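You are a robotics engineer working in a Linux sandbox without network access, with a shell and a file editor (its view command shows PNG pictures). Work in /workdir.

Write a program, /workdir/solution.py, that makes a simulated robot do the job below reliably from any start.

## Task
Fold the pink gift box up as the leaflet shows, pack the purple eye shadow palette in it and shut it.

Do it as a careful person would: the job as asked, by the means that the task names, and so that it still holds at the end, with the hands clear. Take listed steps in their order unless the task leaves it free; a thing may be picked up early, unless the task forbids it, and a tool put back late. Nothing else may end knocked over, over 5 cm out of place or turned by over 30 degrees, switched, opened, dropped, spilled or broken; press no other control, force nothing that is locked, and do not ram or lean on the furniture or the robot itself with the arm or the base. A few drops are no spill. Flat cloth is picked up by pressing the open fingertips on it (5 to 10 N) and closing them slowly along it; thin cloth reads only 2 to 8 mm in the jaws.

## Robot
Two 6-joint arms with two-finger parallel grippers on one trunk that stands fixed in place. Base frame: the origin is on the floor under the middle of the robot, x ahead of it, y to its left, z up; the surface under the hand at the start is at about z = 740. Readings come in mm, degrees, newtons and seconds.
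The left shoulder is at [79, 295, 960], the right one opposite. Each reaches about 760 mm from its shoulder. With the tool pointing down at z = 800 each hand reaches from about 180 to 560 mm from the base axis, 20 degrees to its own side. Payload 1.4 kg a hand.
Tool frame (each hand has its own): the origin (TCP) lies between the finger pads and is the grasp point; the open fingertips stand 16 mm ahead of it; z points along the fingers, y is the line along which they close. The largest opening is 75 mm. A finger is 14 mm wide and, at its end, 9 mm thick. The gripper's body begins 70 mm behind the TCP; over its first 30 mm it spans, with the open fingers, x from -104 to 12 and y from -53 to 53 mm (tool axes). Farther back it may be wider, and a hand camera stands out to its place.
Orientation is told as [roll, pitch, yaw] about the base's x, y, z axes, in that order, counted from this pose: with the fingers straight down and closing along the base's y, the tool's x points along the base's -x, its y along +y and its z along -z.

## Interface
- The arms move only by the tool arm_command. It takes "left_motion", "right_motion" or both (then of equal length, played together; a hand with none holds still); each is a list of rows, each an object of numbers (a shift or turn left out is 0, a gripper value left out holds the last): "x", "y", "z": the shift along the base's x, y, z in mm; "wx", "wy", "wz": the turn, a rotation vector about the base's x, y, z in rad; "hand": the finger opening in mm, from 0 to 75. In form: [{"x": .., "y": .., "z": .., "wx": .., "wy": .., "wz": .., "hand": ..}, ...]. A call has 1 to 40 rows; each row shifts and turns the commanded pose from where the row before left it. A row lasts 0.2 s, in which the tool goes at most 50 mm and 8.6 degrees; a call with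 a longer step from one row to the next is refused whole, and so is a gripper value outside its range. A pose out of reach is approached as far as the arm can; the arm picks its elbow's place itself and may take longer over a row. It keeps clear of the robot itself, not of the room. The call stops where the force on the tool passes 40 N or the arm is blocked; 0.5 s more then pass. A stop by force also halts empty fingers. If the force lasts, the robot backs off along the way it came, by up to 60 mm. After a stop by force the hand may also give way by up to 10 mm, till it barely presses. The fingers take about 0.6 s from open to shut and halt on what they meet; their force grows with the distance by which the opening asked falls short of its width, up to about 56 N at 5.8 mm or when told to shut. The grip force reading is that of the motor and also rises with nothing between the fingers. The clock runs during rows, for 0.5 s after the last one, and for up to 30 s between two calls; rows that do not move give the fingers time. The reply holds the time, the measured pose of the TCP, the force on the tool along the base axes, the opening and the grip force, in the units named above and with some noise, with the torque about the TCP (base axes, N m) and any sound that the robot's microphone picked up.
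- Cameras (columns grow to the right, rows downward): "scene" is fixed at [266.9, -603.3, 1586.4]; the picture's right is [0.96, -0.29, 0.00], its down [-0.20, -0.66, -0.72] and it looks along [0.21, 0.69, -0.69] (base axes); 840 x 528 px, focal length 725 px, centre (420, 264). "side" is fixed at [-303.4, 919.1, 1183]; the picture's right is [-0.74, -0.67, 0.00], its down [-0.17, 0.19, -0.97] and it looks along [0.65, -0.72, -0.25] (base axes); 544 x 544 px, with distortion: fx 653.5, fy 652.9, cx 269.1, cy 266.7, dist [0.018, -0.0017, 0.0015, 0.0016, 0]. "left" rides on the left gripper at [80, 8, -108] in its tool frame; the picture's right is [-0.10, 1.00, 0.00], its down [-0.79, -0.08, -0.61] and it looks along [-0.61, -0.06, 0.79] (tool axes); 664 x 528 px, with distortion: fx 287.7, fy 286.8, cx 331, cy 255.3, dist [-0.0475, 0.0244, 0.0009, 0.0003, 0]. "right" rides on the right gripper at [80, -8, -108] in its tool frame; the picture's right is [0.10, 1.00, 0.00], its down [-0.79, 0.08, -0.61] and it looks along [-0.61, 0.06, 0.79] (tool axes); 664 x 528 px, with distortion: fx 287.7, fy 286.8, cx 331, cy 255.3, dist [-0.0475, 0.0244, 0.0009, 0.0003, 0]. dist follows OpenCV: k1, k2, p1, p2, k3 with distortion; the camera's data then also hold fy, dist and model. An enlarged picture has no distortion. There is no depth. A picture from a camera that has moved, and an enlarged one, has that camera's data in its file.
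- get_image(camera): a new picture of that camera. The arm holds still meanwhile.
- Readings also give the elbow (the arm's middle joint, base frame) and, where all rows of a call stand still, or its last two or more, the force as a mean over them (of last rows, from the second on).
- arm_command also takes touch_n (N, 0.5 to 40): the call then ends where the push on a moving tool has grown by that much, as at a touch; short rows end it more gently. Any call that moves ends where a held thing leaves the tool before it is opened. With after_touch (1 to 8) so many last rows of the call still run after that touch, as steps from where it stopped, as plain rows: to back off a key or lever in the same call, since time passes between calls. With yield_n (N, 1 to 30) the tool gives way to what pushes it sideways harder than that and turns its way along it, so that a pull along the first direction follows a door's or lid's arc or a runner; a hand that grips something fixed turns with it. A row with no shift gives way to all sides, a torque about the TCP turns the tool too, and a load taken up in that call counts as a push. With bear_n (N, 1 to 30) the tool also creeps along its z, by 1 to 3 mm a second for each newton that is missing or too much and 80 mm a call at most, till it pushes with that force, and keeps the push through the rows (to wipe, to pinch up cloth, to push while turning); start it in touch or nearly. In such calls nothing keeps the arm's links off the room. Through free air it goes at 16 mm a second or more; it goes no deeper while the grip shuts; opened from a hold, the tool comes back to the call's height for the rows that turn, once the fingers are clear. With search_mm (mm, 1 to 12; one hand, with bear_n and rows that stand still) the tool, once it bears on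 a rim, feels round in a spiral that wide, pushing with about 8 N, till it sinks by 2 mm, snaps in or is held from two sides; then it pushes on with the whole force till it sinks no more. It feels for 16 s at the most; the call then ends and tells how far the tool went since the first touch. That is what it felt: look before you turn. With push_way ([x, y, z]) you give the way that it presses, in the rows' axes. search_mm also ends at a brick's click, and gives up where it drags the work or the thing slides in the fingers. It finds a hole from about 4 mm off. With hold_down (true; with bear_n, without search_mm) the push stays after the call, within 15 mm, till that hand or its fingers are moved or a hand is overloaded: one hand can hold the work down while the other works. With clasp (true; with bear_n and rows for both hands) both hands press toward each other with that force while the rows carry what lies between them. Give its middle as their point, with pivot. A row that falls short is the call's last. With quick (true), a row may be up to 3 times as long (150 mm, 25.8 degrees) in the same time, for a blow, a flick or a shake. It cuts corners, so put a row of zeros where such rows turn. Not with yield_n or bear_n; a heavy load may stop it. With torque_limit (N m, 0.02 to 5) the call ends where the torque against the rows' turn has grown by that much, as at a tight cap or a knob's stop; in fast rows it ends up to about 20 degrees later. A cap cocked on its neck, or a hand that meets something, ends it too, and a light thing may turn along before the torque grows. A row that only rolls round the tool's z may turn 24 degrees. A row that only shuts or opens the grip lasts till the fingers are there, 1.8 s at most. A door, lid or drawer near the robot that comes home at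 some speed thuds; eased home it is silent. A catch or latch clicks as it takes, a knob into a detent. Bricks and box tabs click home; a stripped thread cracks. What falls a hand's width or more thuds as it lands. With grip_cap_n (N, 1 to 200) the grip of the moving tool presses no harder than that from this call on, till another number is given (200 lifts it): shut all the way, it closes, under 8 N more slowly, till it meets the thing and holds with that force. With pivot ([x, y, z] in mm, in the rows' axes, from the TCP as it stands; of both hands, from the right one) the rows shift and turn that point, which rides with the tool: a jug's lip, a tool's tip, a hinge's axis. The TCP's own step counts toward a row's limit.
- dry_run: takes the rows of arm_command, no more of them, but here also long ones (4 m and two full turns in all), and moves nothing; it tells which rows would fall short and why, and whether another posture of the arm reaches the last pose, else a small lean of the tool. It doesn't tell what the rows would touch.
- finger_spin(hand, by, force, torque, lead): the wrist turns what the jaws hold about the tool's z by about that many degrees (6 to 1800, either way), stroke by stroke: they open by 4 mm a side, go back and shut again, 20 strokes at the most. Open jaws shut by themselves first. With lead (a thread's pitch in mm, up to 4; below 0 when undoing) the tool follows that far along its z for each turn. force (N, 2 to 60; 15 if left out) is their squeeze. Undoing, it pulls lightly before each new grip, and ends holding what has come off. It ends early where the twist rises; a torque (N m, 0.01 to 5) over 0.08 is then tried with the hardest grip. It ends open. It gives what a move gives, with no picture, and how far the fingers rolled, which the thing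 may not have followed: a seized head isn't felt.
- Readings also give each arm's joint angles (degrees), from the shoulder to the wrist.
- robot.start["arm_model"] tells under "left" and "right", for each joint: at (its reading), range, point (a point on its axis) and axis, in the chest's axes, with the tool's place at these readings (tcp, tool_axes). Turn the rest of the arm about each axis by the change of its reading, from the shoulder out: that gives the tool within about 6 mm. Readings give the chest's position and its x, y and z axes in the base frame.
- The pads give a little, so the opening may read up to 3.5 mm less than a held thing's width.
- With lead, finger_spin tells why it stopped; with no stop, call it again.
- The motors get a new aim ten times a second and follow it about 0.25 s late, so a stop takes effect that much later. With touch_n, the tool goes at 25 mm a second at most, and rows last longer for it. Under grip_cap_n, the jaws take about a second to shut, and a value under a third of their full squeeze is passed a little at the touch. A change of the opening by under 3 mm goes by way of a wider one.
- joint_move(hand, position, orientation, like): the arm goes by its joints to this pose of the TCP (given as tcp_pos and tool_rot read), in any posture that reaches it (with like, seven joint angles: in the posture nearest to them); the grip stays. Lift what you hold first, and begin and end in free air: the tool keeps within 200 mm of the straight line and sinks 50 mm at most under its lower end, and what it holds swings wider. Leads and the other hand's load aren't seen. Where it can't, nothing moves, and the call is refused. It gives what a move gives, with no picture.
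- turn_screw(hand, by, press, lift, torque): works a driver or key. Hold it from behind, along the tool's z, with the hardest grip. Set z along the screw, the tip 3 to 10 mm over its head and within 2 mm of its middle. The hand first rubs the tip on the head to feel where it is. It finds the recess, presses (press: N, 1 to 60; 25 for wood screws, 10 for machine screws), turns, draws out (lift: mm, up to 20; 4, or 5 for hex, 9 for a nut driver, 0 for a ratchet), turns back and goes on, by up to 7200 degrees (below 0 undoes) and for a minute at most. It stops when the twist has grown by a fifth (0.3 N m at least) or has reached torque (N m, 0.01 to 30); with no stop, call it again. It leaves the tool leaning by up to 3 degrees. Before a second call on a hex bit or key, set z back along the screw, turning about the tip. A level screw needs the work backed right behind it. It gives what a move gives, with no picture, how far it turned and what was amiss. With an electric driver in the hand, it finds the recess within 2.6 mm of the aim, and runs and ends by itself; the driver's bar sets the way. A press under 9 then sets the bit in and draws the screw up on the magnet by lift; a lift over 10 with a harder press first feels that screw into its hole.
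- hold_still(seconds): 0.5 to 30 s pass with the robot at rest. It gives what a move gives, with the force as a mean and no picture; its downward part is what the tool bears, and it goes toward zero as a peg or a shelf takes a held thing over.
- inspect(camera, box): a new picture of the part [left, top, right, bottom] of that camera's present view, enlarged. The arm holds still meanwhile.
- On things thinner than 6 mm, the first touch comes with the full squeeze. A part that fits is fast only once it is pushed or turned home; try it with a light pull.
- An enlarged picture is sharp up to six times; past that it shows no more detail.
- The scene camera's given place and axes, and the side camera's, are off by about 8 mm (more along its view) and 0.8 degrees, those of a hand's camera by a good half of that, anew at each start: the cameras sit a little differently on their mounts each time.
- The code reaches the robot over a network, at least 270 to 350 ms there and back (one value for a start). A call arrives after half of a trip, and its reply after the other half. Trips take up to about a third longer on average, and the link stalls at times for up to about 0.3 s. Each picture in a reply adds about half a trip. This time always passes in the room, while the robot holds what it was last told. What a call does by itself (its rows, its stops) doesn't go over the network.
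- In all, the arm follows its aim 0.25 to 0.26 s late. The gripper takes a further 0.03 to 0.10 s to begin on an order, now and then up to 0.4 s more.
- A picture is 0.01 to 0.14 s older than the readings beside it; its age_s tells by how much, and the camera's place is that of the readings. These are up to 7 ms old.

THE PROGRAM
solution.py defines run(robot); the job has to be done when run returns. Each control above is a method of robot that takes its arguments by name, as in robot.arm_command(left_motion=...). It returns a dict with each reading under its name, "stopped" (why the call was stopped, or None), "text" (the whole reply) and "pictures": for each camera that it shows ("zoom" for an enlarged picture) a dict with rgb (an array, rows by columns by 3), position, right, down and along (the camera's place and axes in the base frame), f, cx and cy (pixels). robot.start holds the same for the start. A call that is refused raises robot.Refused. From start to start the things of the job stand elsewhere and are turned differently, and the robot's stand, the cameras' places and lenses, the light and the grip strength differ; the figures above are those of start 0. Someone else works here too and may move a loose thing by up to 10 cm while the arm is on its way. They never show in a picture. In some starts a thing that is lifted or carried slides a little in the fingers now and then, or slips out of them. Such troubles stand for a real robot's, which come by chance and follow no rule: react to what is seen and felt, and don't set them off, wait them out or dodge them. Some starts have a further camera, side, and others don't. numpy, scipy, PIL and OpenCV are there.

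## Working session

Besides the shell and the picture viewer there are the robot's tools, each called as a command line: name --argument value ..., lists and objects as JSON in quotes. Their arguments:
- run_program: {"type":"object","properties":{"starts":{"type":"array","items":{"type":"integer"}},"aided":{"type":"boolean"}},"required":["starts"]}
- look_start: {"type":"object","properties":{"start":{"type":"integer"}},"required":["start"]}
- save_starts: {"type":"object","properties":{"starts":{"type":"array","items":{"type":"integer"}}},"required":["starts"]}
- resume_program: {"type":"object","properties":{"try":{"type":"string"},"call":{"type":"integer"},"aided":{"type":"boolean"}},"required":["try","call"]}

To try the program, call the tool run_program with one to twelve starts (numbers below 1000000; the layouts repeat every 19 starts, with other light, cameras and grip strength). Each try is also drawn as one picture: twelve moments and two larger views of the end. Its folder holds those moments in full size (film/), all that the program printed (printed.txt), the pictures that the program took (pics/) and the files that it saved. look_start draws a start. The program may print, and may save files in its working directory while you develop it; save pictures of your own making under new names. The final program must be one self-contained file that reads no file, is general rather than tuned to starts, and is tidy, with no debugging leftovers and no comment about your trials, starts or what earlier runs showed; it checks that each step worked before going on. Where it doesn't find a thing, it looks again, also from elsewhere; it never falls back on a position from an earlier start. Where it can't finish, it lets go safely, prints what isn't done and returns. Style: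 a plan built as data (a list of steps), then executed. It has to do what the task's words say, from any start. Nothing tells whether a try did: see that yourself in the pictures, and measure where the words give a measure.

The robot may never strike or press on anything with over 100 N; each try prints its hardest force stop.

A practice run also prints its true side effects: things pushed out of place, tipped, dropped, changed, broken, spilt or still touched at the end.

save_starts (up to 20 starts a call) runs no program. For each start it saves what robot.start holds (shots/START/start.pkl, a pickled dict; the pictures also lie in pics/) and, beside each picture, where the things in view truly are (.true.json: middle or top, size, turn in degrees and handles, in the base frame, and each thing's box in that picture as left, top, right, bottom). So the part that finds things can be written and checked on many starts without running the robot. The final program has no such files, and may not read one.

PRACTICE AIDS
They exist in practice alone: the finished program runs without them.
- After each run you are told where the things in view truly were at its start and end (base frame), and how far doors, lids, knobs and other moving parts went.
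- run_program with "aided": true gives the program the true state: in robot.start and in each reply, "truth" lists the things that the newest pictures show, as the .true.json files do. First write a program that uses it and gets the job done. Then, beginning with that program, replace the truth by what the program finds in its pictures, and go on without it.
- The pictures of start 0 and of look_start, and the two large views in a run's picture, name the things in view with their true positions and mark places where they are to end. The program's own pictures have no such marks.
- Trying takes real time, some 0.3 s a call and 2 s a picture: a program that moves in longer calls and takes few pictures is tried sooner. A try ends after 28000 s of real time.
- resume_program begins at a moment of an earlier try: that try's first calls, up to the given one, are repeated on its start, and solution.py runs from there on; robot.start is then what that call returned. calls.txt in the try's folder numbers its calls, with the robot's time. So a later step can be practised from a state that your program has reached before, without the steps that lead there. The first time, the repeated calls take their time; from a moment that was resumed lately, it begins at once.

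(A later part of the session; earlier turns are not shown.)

```bash
cd /workdir && cat skills.py
```

```text
from core import *
sind=lambda a:np.sin(np.radians(a)); cosd=lambda a:np.cos(np.radians(a))
CARD=3.0; OTHER={'left':'right','right':'left'}
FLAPS={'sideR':((76.5,0),0,43,106),'sideL':((-76.5,0),180,43,106),'wingR':((72,163),0,35,90),'wingL':((-72,163),180,35,90),'flap':((0,202.5),90,34.2,134),'inner':((0,-103),-90,44,148),'front':((0,-56.6),-90,48,153),'back':((0,56.6),90,146,153)}
def flat(p): return shift(p[0],p[1],TABLE)@rz(p[2])
wrap=lambda a:(a+180)%360-180
def stance(p,plates,lean=(0,0)):
    """Fingertips at p, their wide edge toward a heading, the hand leaning by a vector of degrees."""
    return twist(np.r_[p,-lean[1],lean[0],0])@rz(plates)@DOWN
class Worker:
    def __init__(s,body,eyes): s.body,s.eyes,s.arms=body,eyes,body.arms; s.verbose=1
    def go(s,hand,*ways,cap=None): return s.body.move(cap,**{hand:list(ways)})
    def fly(s,hand,*ways,cap=None): return s.body.free(cap,**{hand:list(ways)})
    def show(s,tag,hand,H,*names):
        if not s.verbose: return
        a=s.arms[hand]; T=inv(H)@a.pose(); r=s.body.robot
        print(r.calls,tag,T[:3,3].round(),'tilt %.0f'%np.degrees(np.arcsin(T[0,2])),'F',(H[:3,:3].T@a.force()).round(),'w %.1f g %.0f'%(a.width,s.body.reply[hand+'_grasp_force']),r.ang(*names+(('top','front') if 'inner' in names else ())).replace('fear','f').replace('side','s'),r.box().round() if s.verbose>1 or tag!='curl' else '')
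    def hinge(s,name):
        (x,y),turn,*_=FLAPS[name]
        return s.eyes.base()@shift(x,y,CARD/2)@rz(turn)
    def grip_side(s,hand,poses,options=(90,-90)):
        arm=s.arms[hand]
        return max((rz(g)@DOWN for g in options),key=lambda G:min(arm.margin(T@G) for T in poses))
    def travel(s,hand,T,opening=None,height=815):
        """Up, over (turning the wrist the way its range allows) and down to T."""
        arm=s.arms[hand]; a,b=arm.goal,T; Z=np.zeros(6)
        near=np.linalg.norm(gap(a,b)[:2])<25 and np.linalg.norm(gap(a,b)[3:])<40
        def top(P):
            for pull in np.arange(0,.3,.02):
                U=shift(*(arm.root[:2,3]-P[:2,3])*pull,max(0,height-P[2,3]))@P
                if arm.margin(U)>2: return U
            raise Trouble('no way for the %s arm'%hand)
        ways=[]
        if not near:
            a,b=top(a),top(b); qa,qb=arm.plan(a,Z)[0],arm.plan(b,Z)[0]
            ways=[Way(a,speed=150)]
            n=int(np.abs(qb-qa).max()//15)+1
            for u in np.arange(1,n+1)/n:
                q=qa+u*(qb-qa); ways.append(Way(top(arm.true_pose(q,arm.levers(q)[1])),opening=opening,speed=200))
        return s.fly(hand,*ways,Way(T,opening=opening,speed=120))
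    def lift(s,hand,name,P=20,cap=15,to=45,hold=0,a=-5):
        """Grip a flat flap between its edge and its crease and roll it up."""
        D=FLAPS[name][2]; H=s.hinge(name); arm=s.arms[hand]
        G=s.grip_side(hand,[H@ry(-t) for t in(0,to)])
        span=lambda t,w,z=1.5:H@shift(a-8,0,z)@ry(-t)@shift(8+w/2)@G
        press=lambda t,w,x,p=P,fx=0,**k:Way(span(t,w),H[:3,:3]@vec(-fx,0,-p),at=apply(H,[x,0,1.5]),**k)
        w0=D-a+9
        s.travel(hand,span(-3,w0,12),w0); s.body.settle(hand)
        s.go(hand,Way(span(-3,w0,1),speed=30),press(-3,w0,a+14))
        s.go(hand,press(-3,D-a,a+14,fx=2,opening=0,time=.6),cap=cap); s.show('shut',hand,H,name)
        w=arm.width
        s.go(hand,*[press(t,w,a-6,fx=3,speed=50) for t in np.linspace(0,to,5)]); s.show('roll',hand,H,name)
        if hold: s.body.take(s.body.robot.hold_still(seconds=hold)); s.show('held',hand,H,name)
        w=arm.width; T=arm.pose()
        s.go(hand,Way(arm.goal,arm.push,opening=w+25),Way(T,speed=100),cap=200)
        s.fly(hand,Way(shift(*H[:3,:3]@vec(10,0,40))@T,speed=100)); s.show('free',hand,H,name)
    def prise(s,hand,name,rest,P=22,cap=15,fx=3,top=90,speed=50,span0=76,tmax=60,first=38,hold=0,off=0):
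        """One fingertip stands on the card, the other takes the flap's edge and rolls it up."""
        D=FLAPS[name][2]; H=s.hinge(name); arm=s.arms[hand]
        G=s.grip_side(hand,[H@ry(-t) for t in(0,min(45,tmax))])@shift(off)
        span=lambda a,t,w,z=1.5:H@shift(a,0,z)@ry(-t)@shift(8+w/2)@G
        down=lambda p,x=0:H[:3,:3]@vec(x,0,-p); at=lambda x:apply(H,[x,G[1,3],1.5])
        edge=D*cosd(rest); a=edge-span0; lift=max(D*sind(rest)-1,0); w0=span0-1
        def hook(a,phi):
            E=vec(D*cosd(phi)+1.5*sind(phi)-a,D*sind(phi)-1.5*cosd(phi)-1.5); d=np.linalg.norm(E)
            t=min(tmax,np.degrees(np.arctan2(E[1],E[0])-np.arcsin(lift/d)))
            return t,E@(cosd(t),sind(t))-8
        s.travel(hand,span(a,-3,w0,12+lift),w0)
        s.go(hand,Way(span(a,-3,w0,1),speed=30),Way(span(a,-3,w0,1),down(P),at=at(a+22)))
        s.go(hand,Way(span(a,-3,edge-8-a),down(P,-fx),opening=0,at=at(a+22),time=.6),cap=cap); s.show('shut',hand,H,name)
        a=edge-8-arm.width
        angles=np.linspace(3,first,4) if rest<5 else np.linspace(rest+3,top,6)
        ok=s.go(hand,*[Way(span(a,*hook(a,phi)),down(P-max(0,phi-50)/10,-fx),at=at(a+2),speed=speed) for phi in angles]); s.show('roll',hand,H,name)
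        if hold: s.body.take(s.body.robot.hold_still(seconds=hold)); s.show('held',hand,H,name)
        T=arm.pose()
        s.go(hand,Way(arm.goal,arm.push,opening=75),Way(T,speed=100),cap=200)
        s.fly(hand,Way(shift(z=25)@T,speed=100),Way(span(-25,0,75,55),speed=100)); s.show('free',hand,H,name)
    def bend(s,hand,name,rest,to=143,hold=0,r=18):
        """Pinch the flap and bend it over with the wrist."""
        H=s.hinge(name); arm=s.arms[hand]
        G=s.grip_side(hand,[H@ry(-t) for t in(-25,to-90)])
        pin=lambda phi,r=r:H@ry(90-phi)@shift(z=r)@G; down=lambda p:vec(0,0,-p); at=H[:3,3]
        phi=min(rest+18,90)
        s.travel(hand,pin(phi,62),46)
        s.go(hand,*s.shut(pin(phi),46),cap=200); s.show('pinch',hand,H,name)
        M=lambda p:-H[:3,1]*7.8*(.425*p+7.5)*np.clip((p-rest)/40,0,1)
        s.go(hand,*[Way(pin(p),down(7),at=at,moment=M(p),speed=70) for p in np.linspace(phi+5,to,6)]); s.show('bent',hand,H,name)
        if hold: s.body.take(s.body.robot.hold_still(seconds=hold)); s.show('held',hand,H,name)
        back=.575*(to-13)+5
        s.go(hand,*[Way(pin(p),down(4),at=at,speed=90) for p in np.linspace(to-10,back,4)],Way(pin(back),opening=40,time=.6))
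        s.fly(hand,Way(pin(back,62),speed=100)); s.show('free',hand,H,name)
    def crush(s,hand,name,rest,to=160,hold=10):
        """Closed fingertips stand on the flap's edge and press it nearly flat, so that it springs back upright."""
        D=FLAPS[name][2]; H=s.hinge(name); arm=s.arms[hand]; R=H[:3,:3]
        edge=lambda a:H@shift(D*cosd(a)+1.5,0,D*sind(a)+1.5*abs(cosd(a)))
        G=s.grip_side(hand,[edge(rest)@shift(z=20),edge(to)])
        def press(a,rest,**k):
            x,z=D*cosd(a),D*sind(a); M=FLAPS[name][3]*.077*min(a-rest,.425*a+7.5)
            down=np.interp(a,(80,120),(5,max(8,M/(-x+z*.15)))) if a>90 else np.interp(a,(70,90),(3,7))
            return Way(edge(a)@G,R@vec(np.clip((-x*down-M)/z,-.4*down,.3*down),0,-down),**k)
        s.travel(hand,shift(z=12)@edge(rest)@G,0); s.body.settle(hand)
        s.go(hand,Way(edge(rest)@G,speed=30),*[press(a,rest,time=.4) for a in np.linspace(rest,to,9)]); s.show('flat',hand,H,name)
        if hold: s.body.take(s.body.robot.hold_still(seconds=hold)); s.show('held',hand,H,name)
        rest=.58*to
        s.go(hand,*[press(a,rest,time=.4) for a in np.linspace(to,rest,5)[1:]],Way(edge(rest)@G))
        s.fly(hand,Way(shift(z=25)@edge(rest)@G)); s.show('free',hand,H,name)
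    def fold(s,hand,name,to=143,hold=0):
        for _ in range(4):
            s.eyes.look(); rest=s.eyes.angle(name)
            if rest>30: break
            s.prise(hand,name,rest)
        else: raise Trouble('%s does not rise'%name)
        if to: s.bend(hand,name,rest,to,hold)
    def both(s,cap=None,**ways):
        if not s.body.move(cap,**ways): raise Trouble('a move was stopped')
    def hover(s,hand,xy,lean):
        """Closed fingertips come to stand just over a point of the blank."""
        B=s.eyes.base(); arm=s.arms[hand]
        T=max((B@stance((*xy,CARD+1),h,lean) for h in(0,180)),key=arm.margin)
        s.travel(hand,shift(z=10)@T,0); return T
    def shut(s,T,start):
        return [Way(T,opening=start),Way(T,opening=9,time=.8),Way(T,opening=0,time=.4)]
    def ear_poses(s,B,name,side=85):
        sx,sy=(1 if name[-1]=='R' else -1),(1 if name[0]=='b' else -1)
        H=B@shift(sx*76.5,sy*53.2,CARD/2)@ry(sx*(90-side))
        return lambda psi,g,z=19:H@rz(sy*(90+sx*psi))@shift(42,0,z)@rz(g)@DOWN
    def ear(s,hand,name,to=135,hold=0):
        """Pinch the ear and turn it in with the wrist, while the other hand holds the blank."""
        arm=s.arms[hand]; B=s.eyes.base(); pose=s.ear_poses(B,name,87); other=OTHER[hand]
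        out=shift(*B[:3,0]*(1 if name[-1]=='R' else -1)*32*sind(87-s.eyes.angle('side'+name[-1])))
        g=max((0,180),key=lambda g:min(arm.margin(pose(p,g)) for p in np.linspace(2,to,9)))
        K=s.hover(other,*(((0,-120),(0,-20)) if name[0]=='b' else((25,150),(0,20))))
        s.travel(hand,out@pose(2,g,58),36); s.body.settle(hand,2)
        s.go(hand,*s.shut(out@pose(2,g),36),cap=200); s.show('pinch',hand,B,name,'side'+name[-1])
        s.both(**{other:[Way(K,speed=40),Way(K,(0,0,-12))],hand:[Way(out@pose(2,g),time=1.2),Way(pose(2,g))]+[Way(pose(p,g),speed=100) for p in np.linspace(20,to,9)]}); s.show('bent',hand,B,name,'side'+name[-1])
        if hold: s.body.take(s.body.robot.hold_still(seconds=hold))
        back=.575*(to-13)+10
        s.go(hand,*[Way(pose(p,g),speed=100) for p in np.linspace(to-10,back,5)])
        s.body.free(**{other:[Way(K,speed=100),Way(shift(z=10)@K)],hand:[Way(pose(back,g),opening=26,time=.6),Way(pose(back,g,58),speed=100)]}); s.show('free',hand,B,name,'side'+name[-1])
    def shovel(s,hand,curl,to=90,hold=0,t=50):
        """One fingertip goes under the lifted inner wall and raises the whole front."""
        H=s.hinge('front'); arm=s.arms[hand]; other=OTHER[hand]; R=H[:3,:3]; way=lambda a:vec(cosd(a),0,sind(a))
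        G=s.grip_side(hand,[H@shift(x,0,z)@ry(t) for x,z in((100,10),(0,70))])
        tip=lambda x,z,**k:Way(H@shift(x,0,z)@ry(t)@shift(-27)@G,**k)
        def arc(a,m,**k):
            g=a+curl+.6*m; p=43.1*way(a)+6.6*way(a+.3*m)+18*way(g)-1.5*way(g+90)
            return tip(p[0],max(p[2],5),push=R@way(a+90+.4*(g-a))*11.6*m/np.interp(g,(35,50,130),(85,67,63)),**k)
        K=s.hover(other,(0,2),(0,25)); P=vec(0,0,-20)
        s.travel(hand,tip(106,14).T,54); s.body.settle(hand,1.5)
        s.both(**{other:[Way(K,speed=40),Way(K,P)],hand:[tip(103,4.6,push=(0,0,-2))]})
        W=[tip(76,4.6,push=R@vec(-1,0,-1),time=.8)]+[arc(a,min(a,.425*a+7.5),time=.6) for a in np.linspace(8,to,9)]
        s.both(**{hand:W,other:[Way(K,P-w.push[:3]*vec(.4,.4,0),time=w.time) for w in W]}); s.show('up',hand,H,'inner','fearL','fearR')
        if hold: s.body.take(s.body.robot.hold_still(seconds=hold))
        rest=.575*(to-13)
        s.both(**{hand:[arc(a,a-rest,time=.6) for a in np.linspace(to,rest,4)[1:]],other:[Way(K,P,time=1.8)]})
        s.body.free(**{hand:[Way(shift(*R@vec(45,0,8))@arm.goal,speed=100)],other:[Way(K,speed=100),Way(shift(z=10)@K)]}); s.show('free',hand,H,'inner','fearL','fearR')
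    def roll(s,hand,rests,spot=26,h=29,wall=85,last=135,lean=4,down=15,gain=1.0,tight=8,leave=112,step=False):
        """One fingertip backs the front wall, the other curls the inner wall over, and they close on both."""
        H=s.hinge('front'); arm=s.arms[hand]; other=OTHER[hand]; R=H[:3,:3]; N='inner','fearL','fearR','sideL','sideR'
        G=s.grip_side(hand,[H@shift(x,0,z)@ry(t) for x,z,t in((50,40,50),(0,15,0))])
        way=lambda a:vec(cosd(a),0,sind(a)); cross=lambda p,f:p[0]*f[2]-p[2]*f[0]; start=sum(rests[1:])
        grip=lambda A,t,w:H@shift(*A)@ry(t)@shift(w/2)@G
        def touch(a,curl):
            top=rests[1]+(88-rests[1])*min(1,max(0,curl-start)/45)
            return 43.1*way(a)+6.6*way(a+top)+spot*way(a+curl)-1.5*way(a+curl+90)
        def both_tips(A,t,w,fA,fB,time=.5): return Way(grip(A,t,w),np.r_[R@(fA+fB),R@np.cross(way(180-t)*w/2,fA-fB)],opening=round(w),time=time)
        P=vec(0,0,-20)
        def play(W,held=True):
            for part in([[w] for w in W] if step else [W]):
                s.both(**{hand:part,**({other:[Way(K,P-w.push[:3]*vec(.4,.4,0),time=w.time) for w in part]} if held else {})}); s.show('curl',hand,H,*N)
                if step and s.verbose: print('      miss',(R.T@gap(arm.goal,arm.pose())[:3]).round(1),(R.T@arm.push[:3]).round(1))
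        back=lambda x,z:vec(x,0,z)+40*way(128)
        def hold(a,M):
            B=h*way(a)-1.5*way(a+90); A=B+40*way(128); share=np.interp(a,(74,85),(0,.8))
            fA=way(a+start+90)*(1-share)*M*gain/55; fB=vec(-1,0,-.2)*share*M*gain/h
            return both_tips(A,52,40,fA,fB,.7)
        s.travel(hand,grip(back(72,25),52,40),40); s.body.settle(hand,1.5)
        K=s.hover(other,(0,2),(0,25)); s.both(cap=200,**{other:[Way(K,speed=40),Way(K,P)]})
        play([Way(grip(back(44,24),52,40),time=.8),hold(64,70),hold(74,135),hold(wall,190)])
        M=190*gain
        def curled(curl):
            A=touch(wall,curl); d=A-h*way(wall)+1.5*way(wall+90); t=max(lean,np.degrees(np.arctan2(d[2],-d[0]))); w=(d@way(wall+90))/cosd(t-90+wall)
            fA=way(wall+curl+90)*min(1,(curl-start)/50)*230*gain/spot; n=max(0,M-cross(A,fA))/((A-w*way(180-t))@way(wall))
            return both_tips(A,t,w,fA,n*(way(wall+90)-way(wall)*np.interp(curl,(95,120),(.2,.55))))
        end=lambda t,x,h,p,M,**k:Way(H@shift(x,0,h)@ry(t)@G,(0,0,-p),moment=-H[:3,1]*M,**k)
        play([curled(c) for c in np.linspace(start+8,leave,5)])
        s.go(other,Way(K,speed=100)); s.fly(other,Way(K@shift(z=-50)),Way(shift(*R@vec(-50,0,0))@K@shift(z=-50),speed=150))
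        play([curled(c) for c in np.linspace(leave,last,3)[1:]]+[end(0,-12,8,5,100,opening=30,time=.8)],False)
        s.clinch(hand,H,G)
    def clinch(s,hand,H,G,widths=(20,13,9,13,9,13)):
        arm=s.arms[hand]; N='inner','sideL'
        for w in widths:
            s.go(hand,Way(H@shift(1.5-max(w,9.6)/2,0,6)@G,opening=w,time=.8)); s.show('clinch',hand,H,*N)
        s.go(hand,Way(arm.goal,opening=24,time=1)); s.fly(hand,Way(shift(z=70)@arm.goal)); s.show('free',hand,H,*N)
    def nip(s,hand,front,curl,to=104,hold=5,deep=-1,P=20,step=False):
        """Pinch the inner wall together with the narrow top strip, and bend the strip's own crease."""
        H=s.hinge('front'); R=H[:3,:3]; arm=s.arms[hand]; way=lambda a:vec(cosd(a),0,sind(a)); N='inner','fearL','fearR'
        G=s.grip_side(hand,[H@shift(35,0,z)@ry(90-d) for d,z in((front+curl,30),(100,15))])@shift(8)
        pin=lambda a,d,r=0:H@shift(*43.1*way(a))@ry(90-d)@shift(z=r-deep)@G
        turn=lambda a,d,p,**k:Way(pin(a,d),R@vec(.1*p,0,-p),moment=-H[:3,1]*20*p,**k)
        d=front+curl; to=next(t for t in range(to,80,-2) if arm.margin(pin(12,t),turn(12,t,P).push)>2)
        s.travel(hand,pin(front,d,56),32); s.go(hand,Way(pin(front,d,16))); s.body.settle(hand)
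        s.go(hand,*s.shut(pin(front,d),32),cap=200); s.show('pinch',hand,H,*N)
        W=[turn(front-8,d+6,.6*P)]+[turn(a,t,p,speed=70) for a,t,p in zip((25,15,10,10),np.linspace(d+15,to,4),(.8*P,P,P,.8*P))]
        for part in([[w] for w in W] if step else [W]): s.both(**{hand:part}); s.show('bent',hand,H,*N)
        s.peak=s.eyes.angle('inner'),s.eyes.angle('top')
        if hold: s.body.take(s.body.robot.hold_still(seconds=hold))
        d=min(front+55,98)
        s.go(hand,Way(pin(front-4,d),(0,0,-1),speed=70),Way(pin(front-4,d),opening=40,time=.6))
        s.fly(hand,Way(pin(front,d,56),speed=100)); s.show('free',hand,H,*N)
    def raise_lid(s,hand,flap,to=84,hold=6,flex=10):
        """Pinch the standing flap and swing the lid with the back wall up by it."""
        H=s.hinge('back'); R=H[:3,:3]; arm=s.arms[hand]; other=OTHER[hand]; way=lambda a:vec(cosd(a),0,sind(a)); N='back','lid','flap'
        at=lambda b,f,r=14:H@ry(-b)@shift(145.9)@ry(90-f)@shift(z=r)
        G=s.grip_side(hand,[at(0,flap),at(60,flap-flex)])
        swing=lambda b,M,**k:Way(at(b,flap-flex*min(1,b/60))@G,R@way(b+90)*M/146,**k)
        to=next(b for b in range(to,30,-3) if arm.margin(swing(b,200).T,swing(b,200).push)>3)
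        s.travel(hand,at(0,flap,55)@G,40); s.go(hand,*s.shut(at(0,flap)@G,40),cap=200); s.show('pinch',hand,H,*N)
        K=s.hover(other,(0,5),(0,-26)); s.both(**{other:[Way(K,speed=40),Way(K,(0,0,-14))]})
        s.both(**{hand:[swing(b,200,speed=80) for b in np.linspace(8,to,9)]}); s.show('up %d'%to,hand,H,*N)
        if hold: s.body.take(s.body.robot.hold_still(seconds=hold))
        rest=.56*to
        s.both(**{hand:[Way(at(b,flap)@G if b==rest else swing(b,0).T,speed=80) for b in np.linspace(to,rest,4)[1:]]+[Way(at(rest,flap)@G,opening=40,time=.6)]})
        s.body.free(**{hand:[Way(at(rest,flap,50)@G,speed=100)],other:[Way(K,speed=100),Way(K@shift(z=-50),speed=100)]}); s.show('free',hand,H,*N)
    def close(s,hand,back,lid,flap,r=55,gain=1.0,tuck=106,step=False,spot=22,low=16.5):
        """One hand lowers the lid and then holds the box, the other tucks the flap in and presses the lid home."""
        H=s.hinge('back'); R=H[:3,:3]; other=OTHER[hand]; way=lambda a:vec(cosd(a),0,sind(a)); N='back','lid','flap','wingL','wingR'
        pusher,tucker=s.arms[hand],s.arms[other]
        G=s.grip_side(hand,[H@shift(60,0,80)@ry(50),H@shift(-40,0,80)@ry(35)]); J=s.grip_side(other,[H@shift(-110,0,50)@ry(-40),H@shift(-90,0,90)])
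        on_lid=lambda b,d,r:42.8*way(b)+r*way(d)-1.5*way(d+90)
        def push(b,d,M,t=50,back=0,drag=.25,**k):
            far=np.interp(b,(50,85),(88,r)); f=(way(d+90)-drag*way(d))*gain*M/(far+43*(d-b<5))
            return Way(H@shift(*on_lid(b,d,far)-back*way(d+90))@ry(t)@shift(8*np.clip((d+t-180)/10,-1,1)*-1)@G,R@f,**k)
        crest=H@shift(-114.7,0,44.6)@ry(-30)@J; P=R@vec(4.5,0,-18); start=push(back,back+lid,0,back=18).T
        s.travel(other,crest@shift(z=-15),0); s.travel(hand,start@shift(z=-45),0,height=900)
        s.both(**{other:[Way(crest,speed=40),Way(crest,P)],hand:[Way(start)]})
        W=[push(b,b+lid,min(200,5*(b-back)),time=.8) for b in np.linspace(back,90,6)]
        W+=[push(90,d,min(220,100+12*(d-90-lid)),t=np.interp(d,(110,140),(50,35)),drag=.4,time=.8) for d in np.linspace(98+lid,140,5)]
        for part in([[w] for w in W] if step else [W]):
            s.both(**{hand:part,other:[Way(crest,P-w.push[:3]*vec(.6,.6,0),time=w.time) for w in part]}); s.show('lower',hand,H,*N)
        s.both(**{hand:[push(90,140,200,t=35,drag=.5)],other:[Way(crest,speed=100),Way(crest@shift(z=-35),speed=100)]}); s.show('alone',hand,H,*N)
        def pair(e,f,fA,fB,wide=0,**k):
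            d=180-e; A=on_lid(90,d,82); B=42.8*way(90)+103.1*way(d)+spot*way(d+f)-1.5*way(d+f+90); v=A-B; w=np.linalg.norm(v)
            fA,fB=fA*way(d+90),fB*way(d+f+90)
            return Way(H@shift(*A)@ry(-np.degrees(np.arctan2(v[2],v[0])))@shift(-(w+wide)/2)@J,np.r_[R@(fA+fB),R@np.cross(v/2,fA-fB)],opening=round(w+wide),**k)
        first=pair(30,flap,2*gain,0,12)
        s.travel(other,shift(z=35)@first.T,first.opening,height=860); s.go(other,first); s.show('taken',other,H,*N)
        hinge=H@shift(1,0,44)@ry(40)@G
        s.go(hand,Way(pusher.pose()@shift(z=-12),speed=100)); s.fly(hand,Way(hinge@shift(z=-14),speed=80)); s.show('left',other,H,*N)
        P=R@vec(-3,0,-16); s.both(**{hand:[Way(hinge,speed=40),Way(hinge,P)]}); s.show('held',other,H,*N)
        need=lambda f:gain*min(185,3.8*(f-flap))/spot
        W=[pair(e,f,1,need(f),time=.7) for e,f in zip((29,28,27,26),np.linspace(flap,tuck,4))]
        def play(W):
            for part in([[w] for w in W] if step else [W]):
                s.both(cap=200,**{other:part,hand:[Way(hinge,P-w.push[:3]*vec(.5,.5,0),time=w.time) for w in part]}); s.show('tuck',other,H,*N)
                if s.verbose: print('      miss',(R.T@gap(tucker.goal,tucker.pose())[:3]).round(1),(R.T@tucker.push[:3]).round(1))
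        play(W); extra=0
        for _ in range(3):
            miss=-(R.T@gap(tucker.goal,tucker.pose())[:3])[0]
            if abs(miss)<1.5: break
            extra+=.5*miss; play([pair(26,tuck,1,need(tuck)+extra,time=.4)])
        play([pair(e,tuck,1.5,need(tuck)+extra,time=.6) for e in(21,low)])
        play([pair(low,tuck,4,0,14,time=.8)])
        home=H@shift(-88,0,44.3)@ry(-10)@J
        s.go(other,Way(tucker.pose(),speed=100)); s.fly(other,Way(shift(z=25)@tucker.goal),Way(shift(z=50)@home,opening=0,time=1)); s.show('in',other,H,*N)
        s.go(other,Way(shift(z=25)@home),Way(home,(0,0,-8),speed=40),Way(home,(0,0,-14),time=1)); s.show('home',other,H,*N)
        s.body.take(s.body.robot.hold_still(seconds=8))
        s.body.free(**{other:[Way(home,speed=100),Way(shift(z=40)@home)],hand:[Way(hinge,speed=100),Way(hinge@shift(z=-40))]}); s.show('free',other,H,*N)
    def latched(s): return s.eyes.angle('inner')>170 and s.eyes.angle('top')>75
    def repose(s,goal):
        """Pinch a standing side and slide the box toward a pose, as far as one wrist can."""
        B=s.eyes.base(); now=vec(B[0,3],B[1,3],np.degrees(np.arctan2(B[1,0],B[0,0]))); d=goal-now; d[2]=wrap(d[2]); best=None
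        for name in('sideL','sideR'):
            rest=s.eyes.angle(name)
            if rest<50: continue
            for hand in HANDS:
                for g in(90,-90):
                    G=s.hinge(name)@ry(90-rest)@shift(z=24)@rz(g)@DOWN; arm=s.arms[hand]
                    if arm.margin(G@shift(z=-40))<4: continue
                    path=[]; q=arm.solve(G)
                    for u in np.linspace(0,1,21):
                        T=shift(z=3)@flat(now+d*vec(u*u,u*u,u))@inv(flat(now))@G
                        if arm.margin(T)<4 or abs(arm.solve(T)[5]-q[5])>60: break
                        path.append(T); q=arm.solve(T)
                    score=len(path)+min(map(arm.margin,path),default=0)/100
                    if best is None or score>best[0]: best=score,hand,G,path
        _,hand,G,path=best
        s.travel(hand,G@shift(z=-35),40); s.go(hand,*s.shut(G,40),cap=200)
        s.go(hand,*[Way(T,speed=90) for T in path]); T=shift(z=-3)@path[-1]
        s.go(hand,Way(T,time=.4),Way(T,opening=40,time=.6)); s.fly(hand,Way(T@shift(z=-40),speed=100)); s.eyes.look(); s.show('posed',hand,B,'sideL','sideR')
        return len(path)==21
    def carry(s,hand,src,dst,width=66):
        """src, dst: poses of the palette's middle"""
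        arm=s.arms[hand]
        G=max((shift(z=-5)@rz(g)@DOWN for g in(0,180)),key=lambda G:min(arm.margin(src@G),max(arm.margin(dst@rz(k)@G) for k in(0,180))))
        dst=max((dst@rz(k) for k in(0,180)),key=lambda D:arm.margin(D@G))
        s.travel(hand,shift(z=35)@src@G,75); s.body.settle(hand); s.go(hand,Way(src@G),Way(src@G,opening=0,time=1),cap=25)
        print('grip',arm.width)
        s.travel(hand,shift(z=50)@dst@G); s.body.settle(hand); s.go(hand,Way(dst@G,speed=40),Way(dst@G,opening=width,time=.8),cap=200)
        s.fly(hand,Way(shift(z=60)@dst@G,speed=80))
class Truth:
    def __init__(s,robot,off=np.zeros(3),dz=0): s.robot,s.off,s.dz=robot,off,dz
    def look(s):
        if s.robot.T['box']['at']!=s.robot.clock: s.robot.get_image(camera='scene')
    def base(s): return flat(s.robot.box()+s.off)@shift(z=s.dz)
    def angle(s,n): return s.robot.T[n]['now']+(s.robot.T['top']['now'] if n=='inner' else 0)
```

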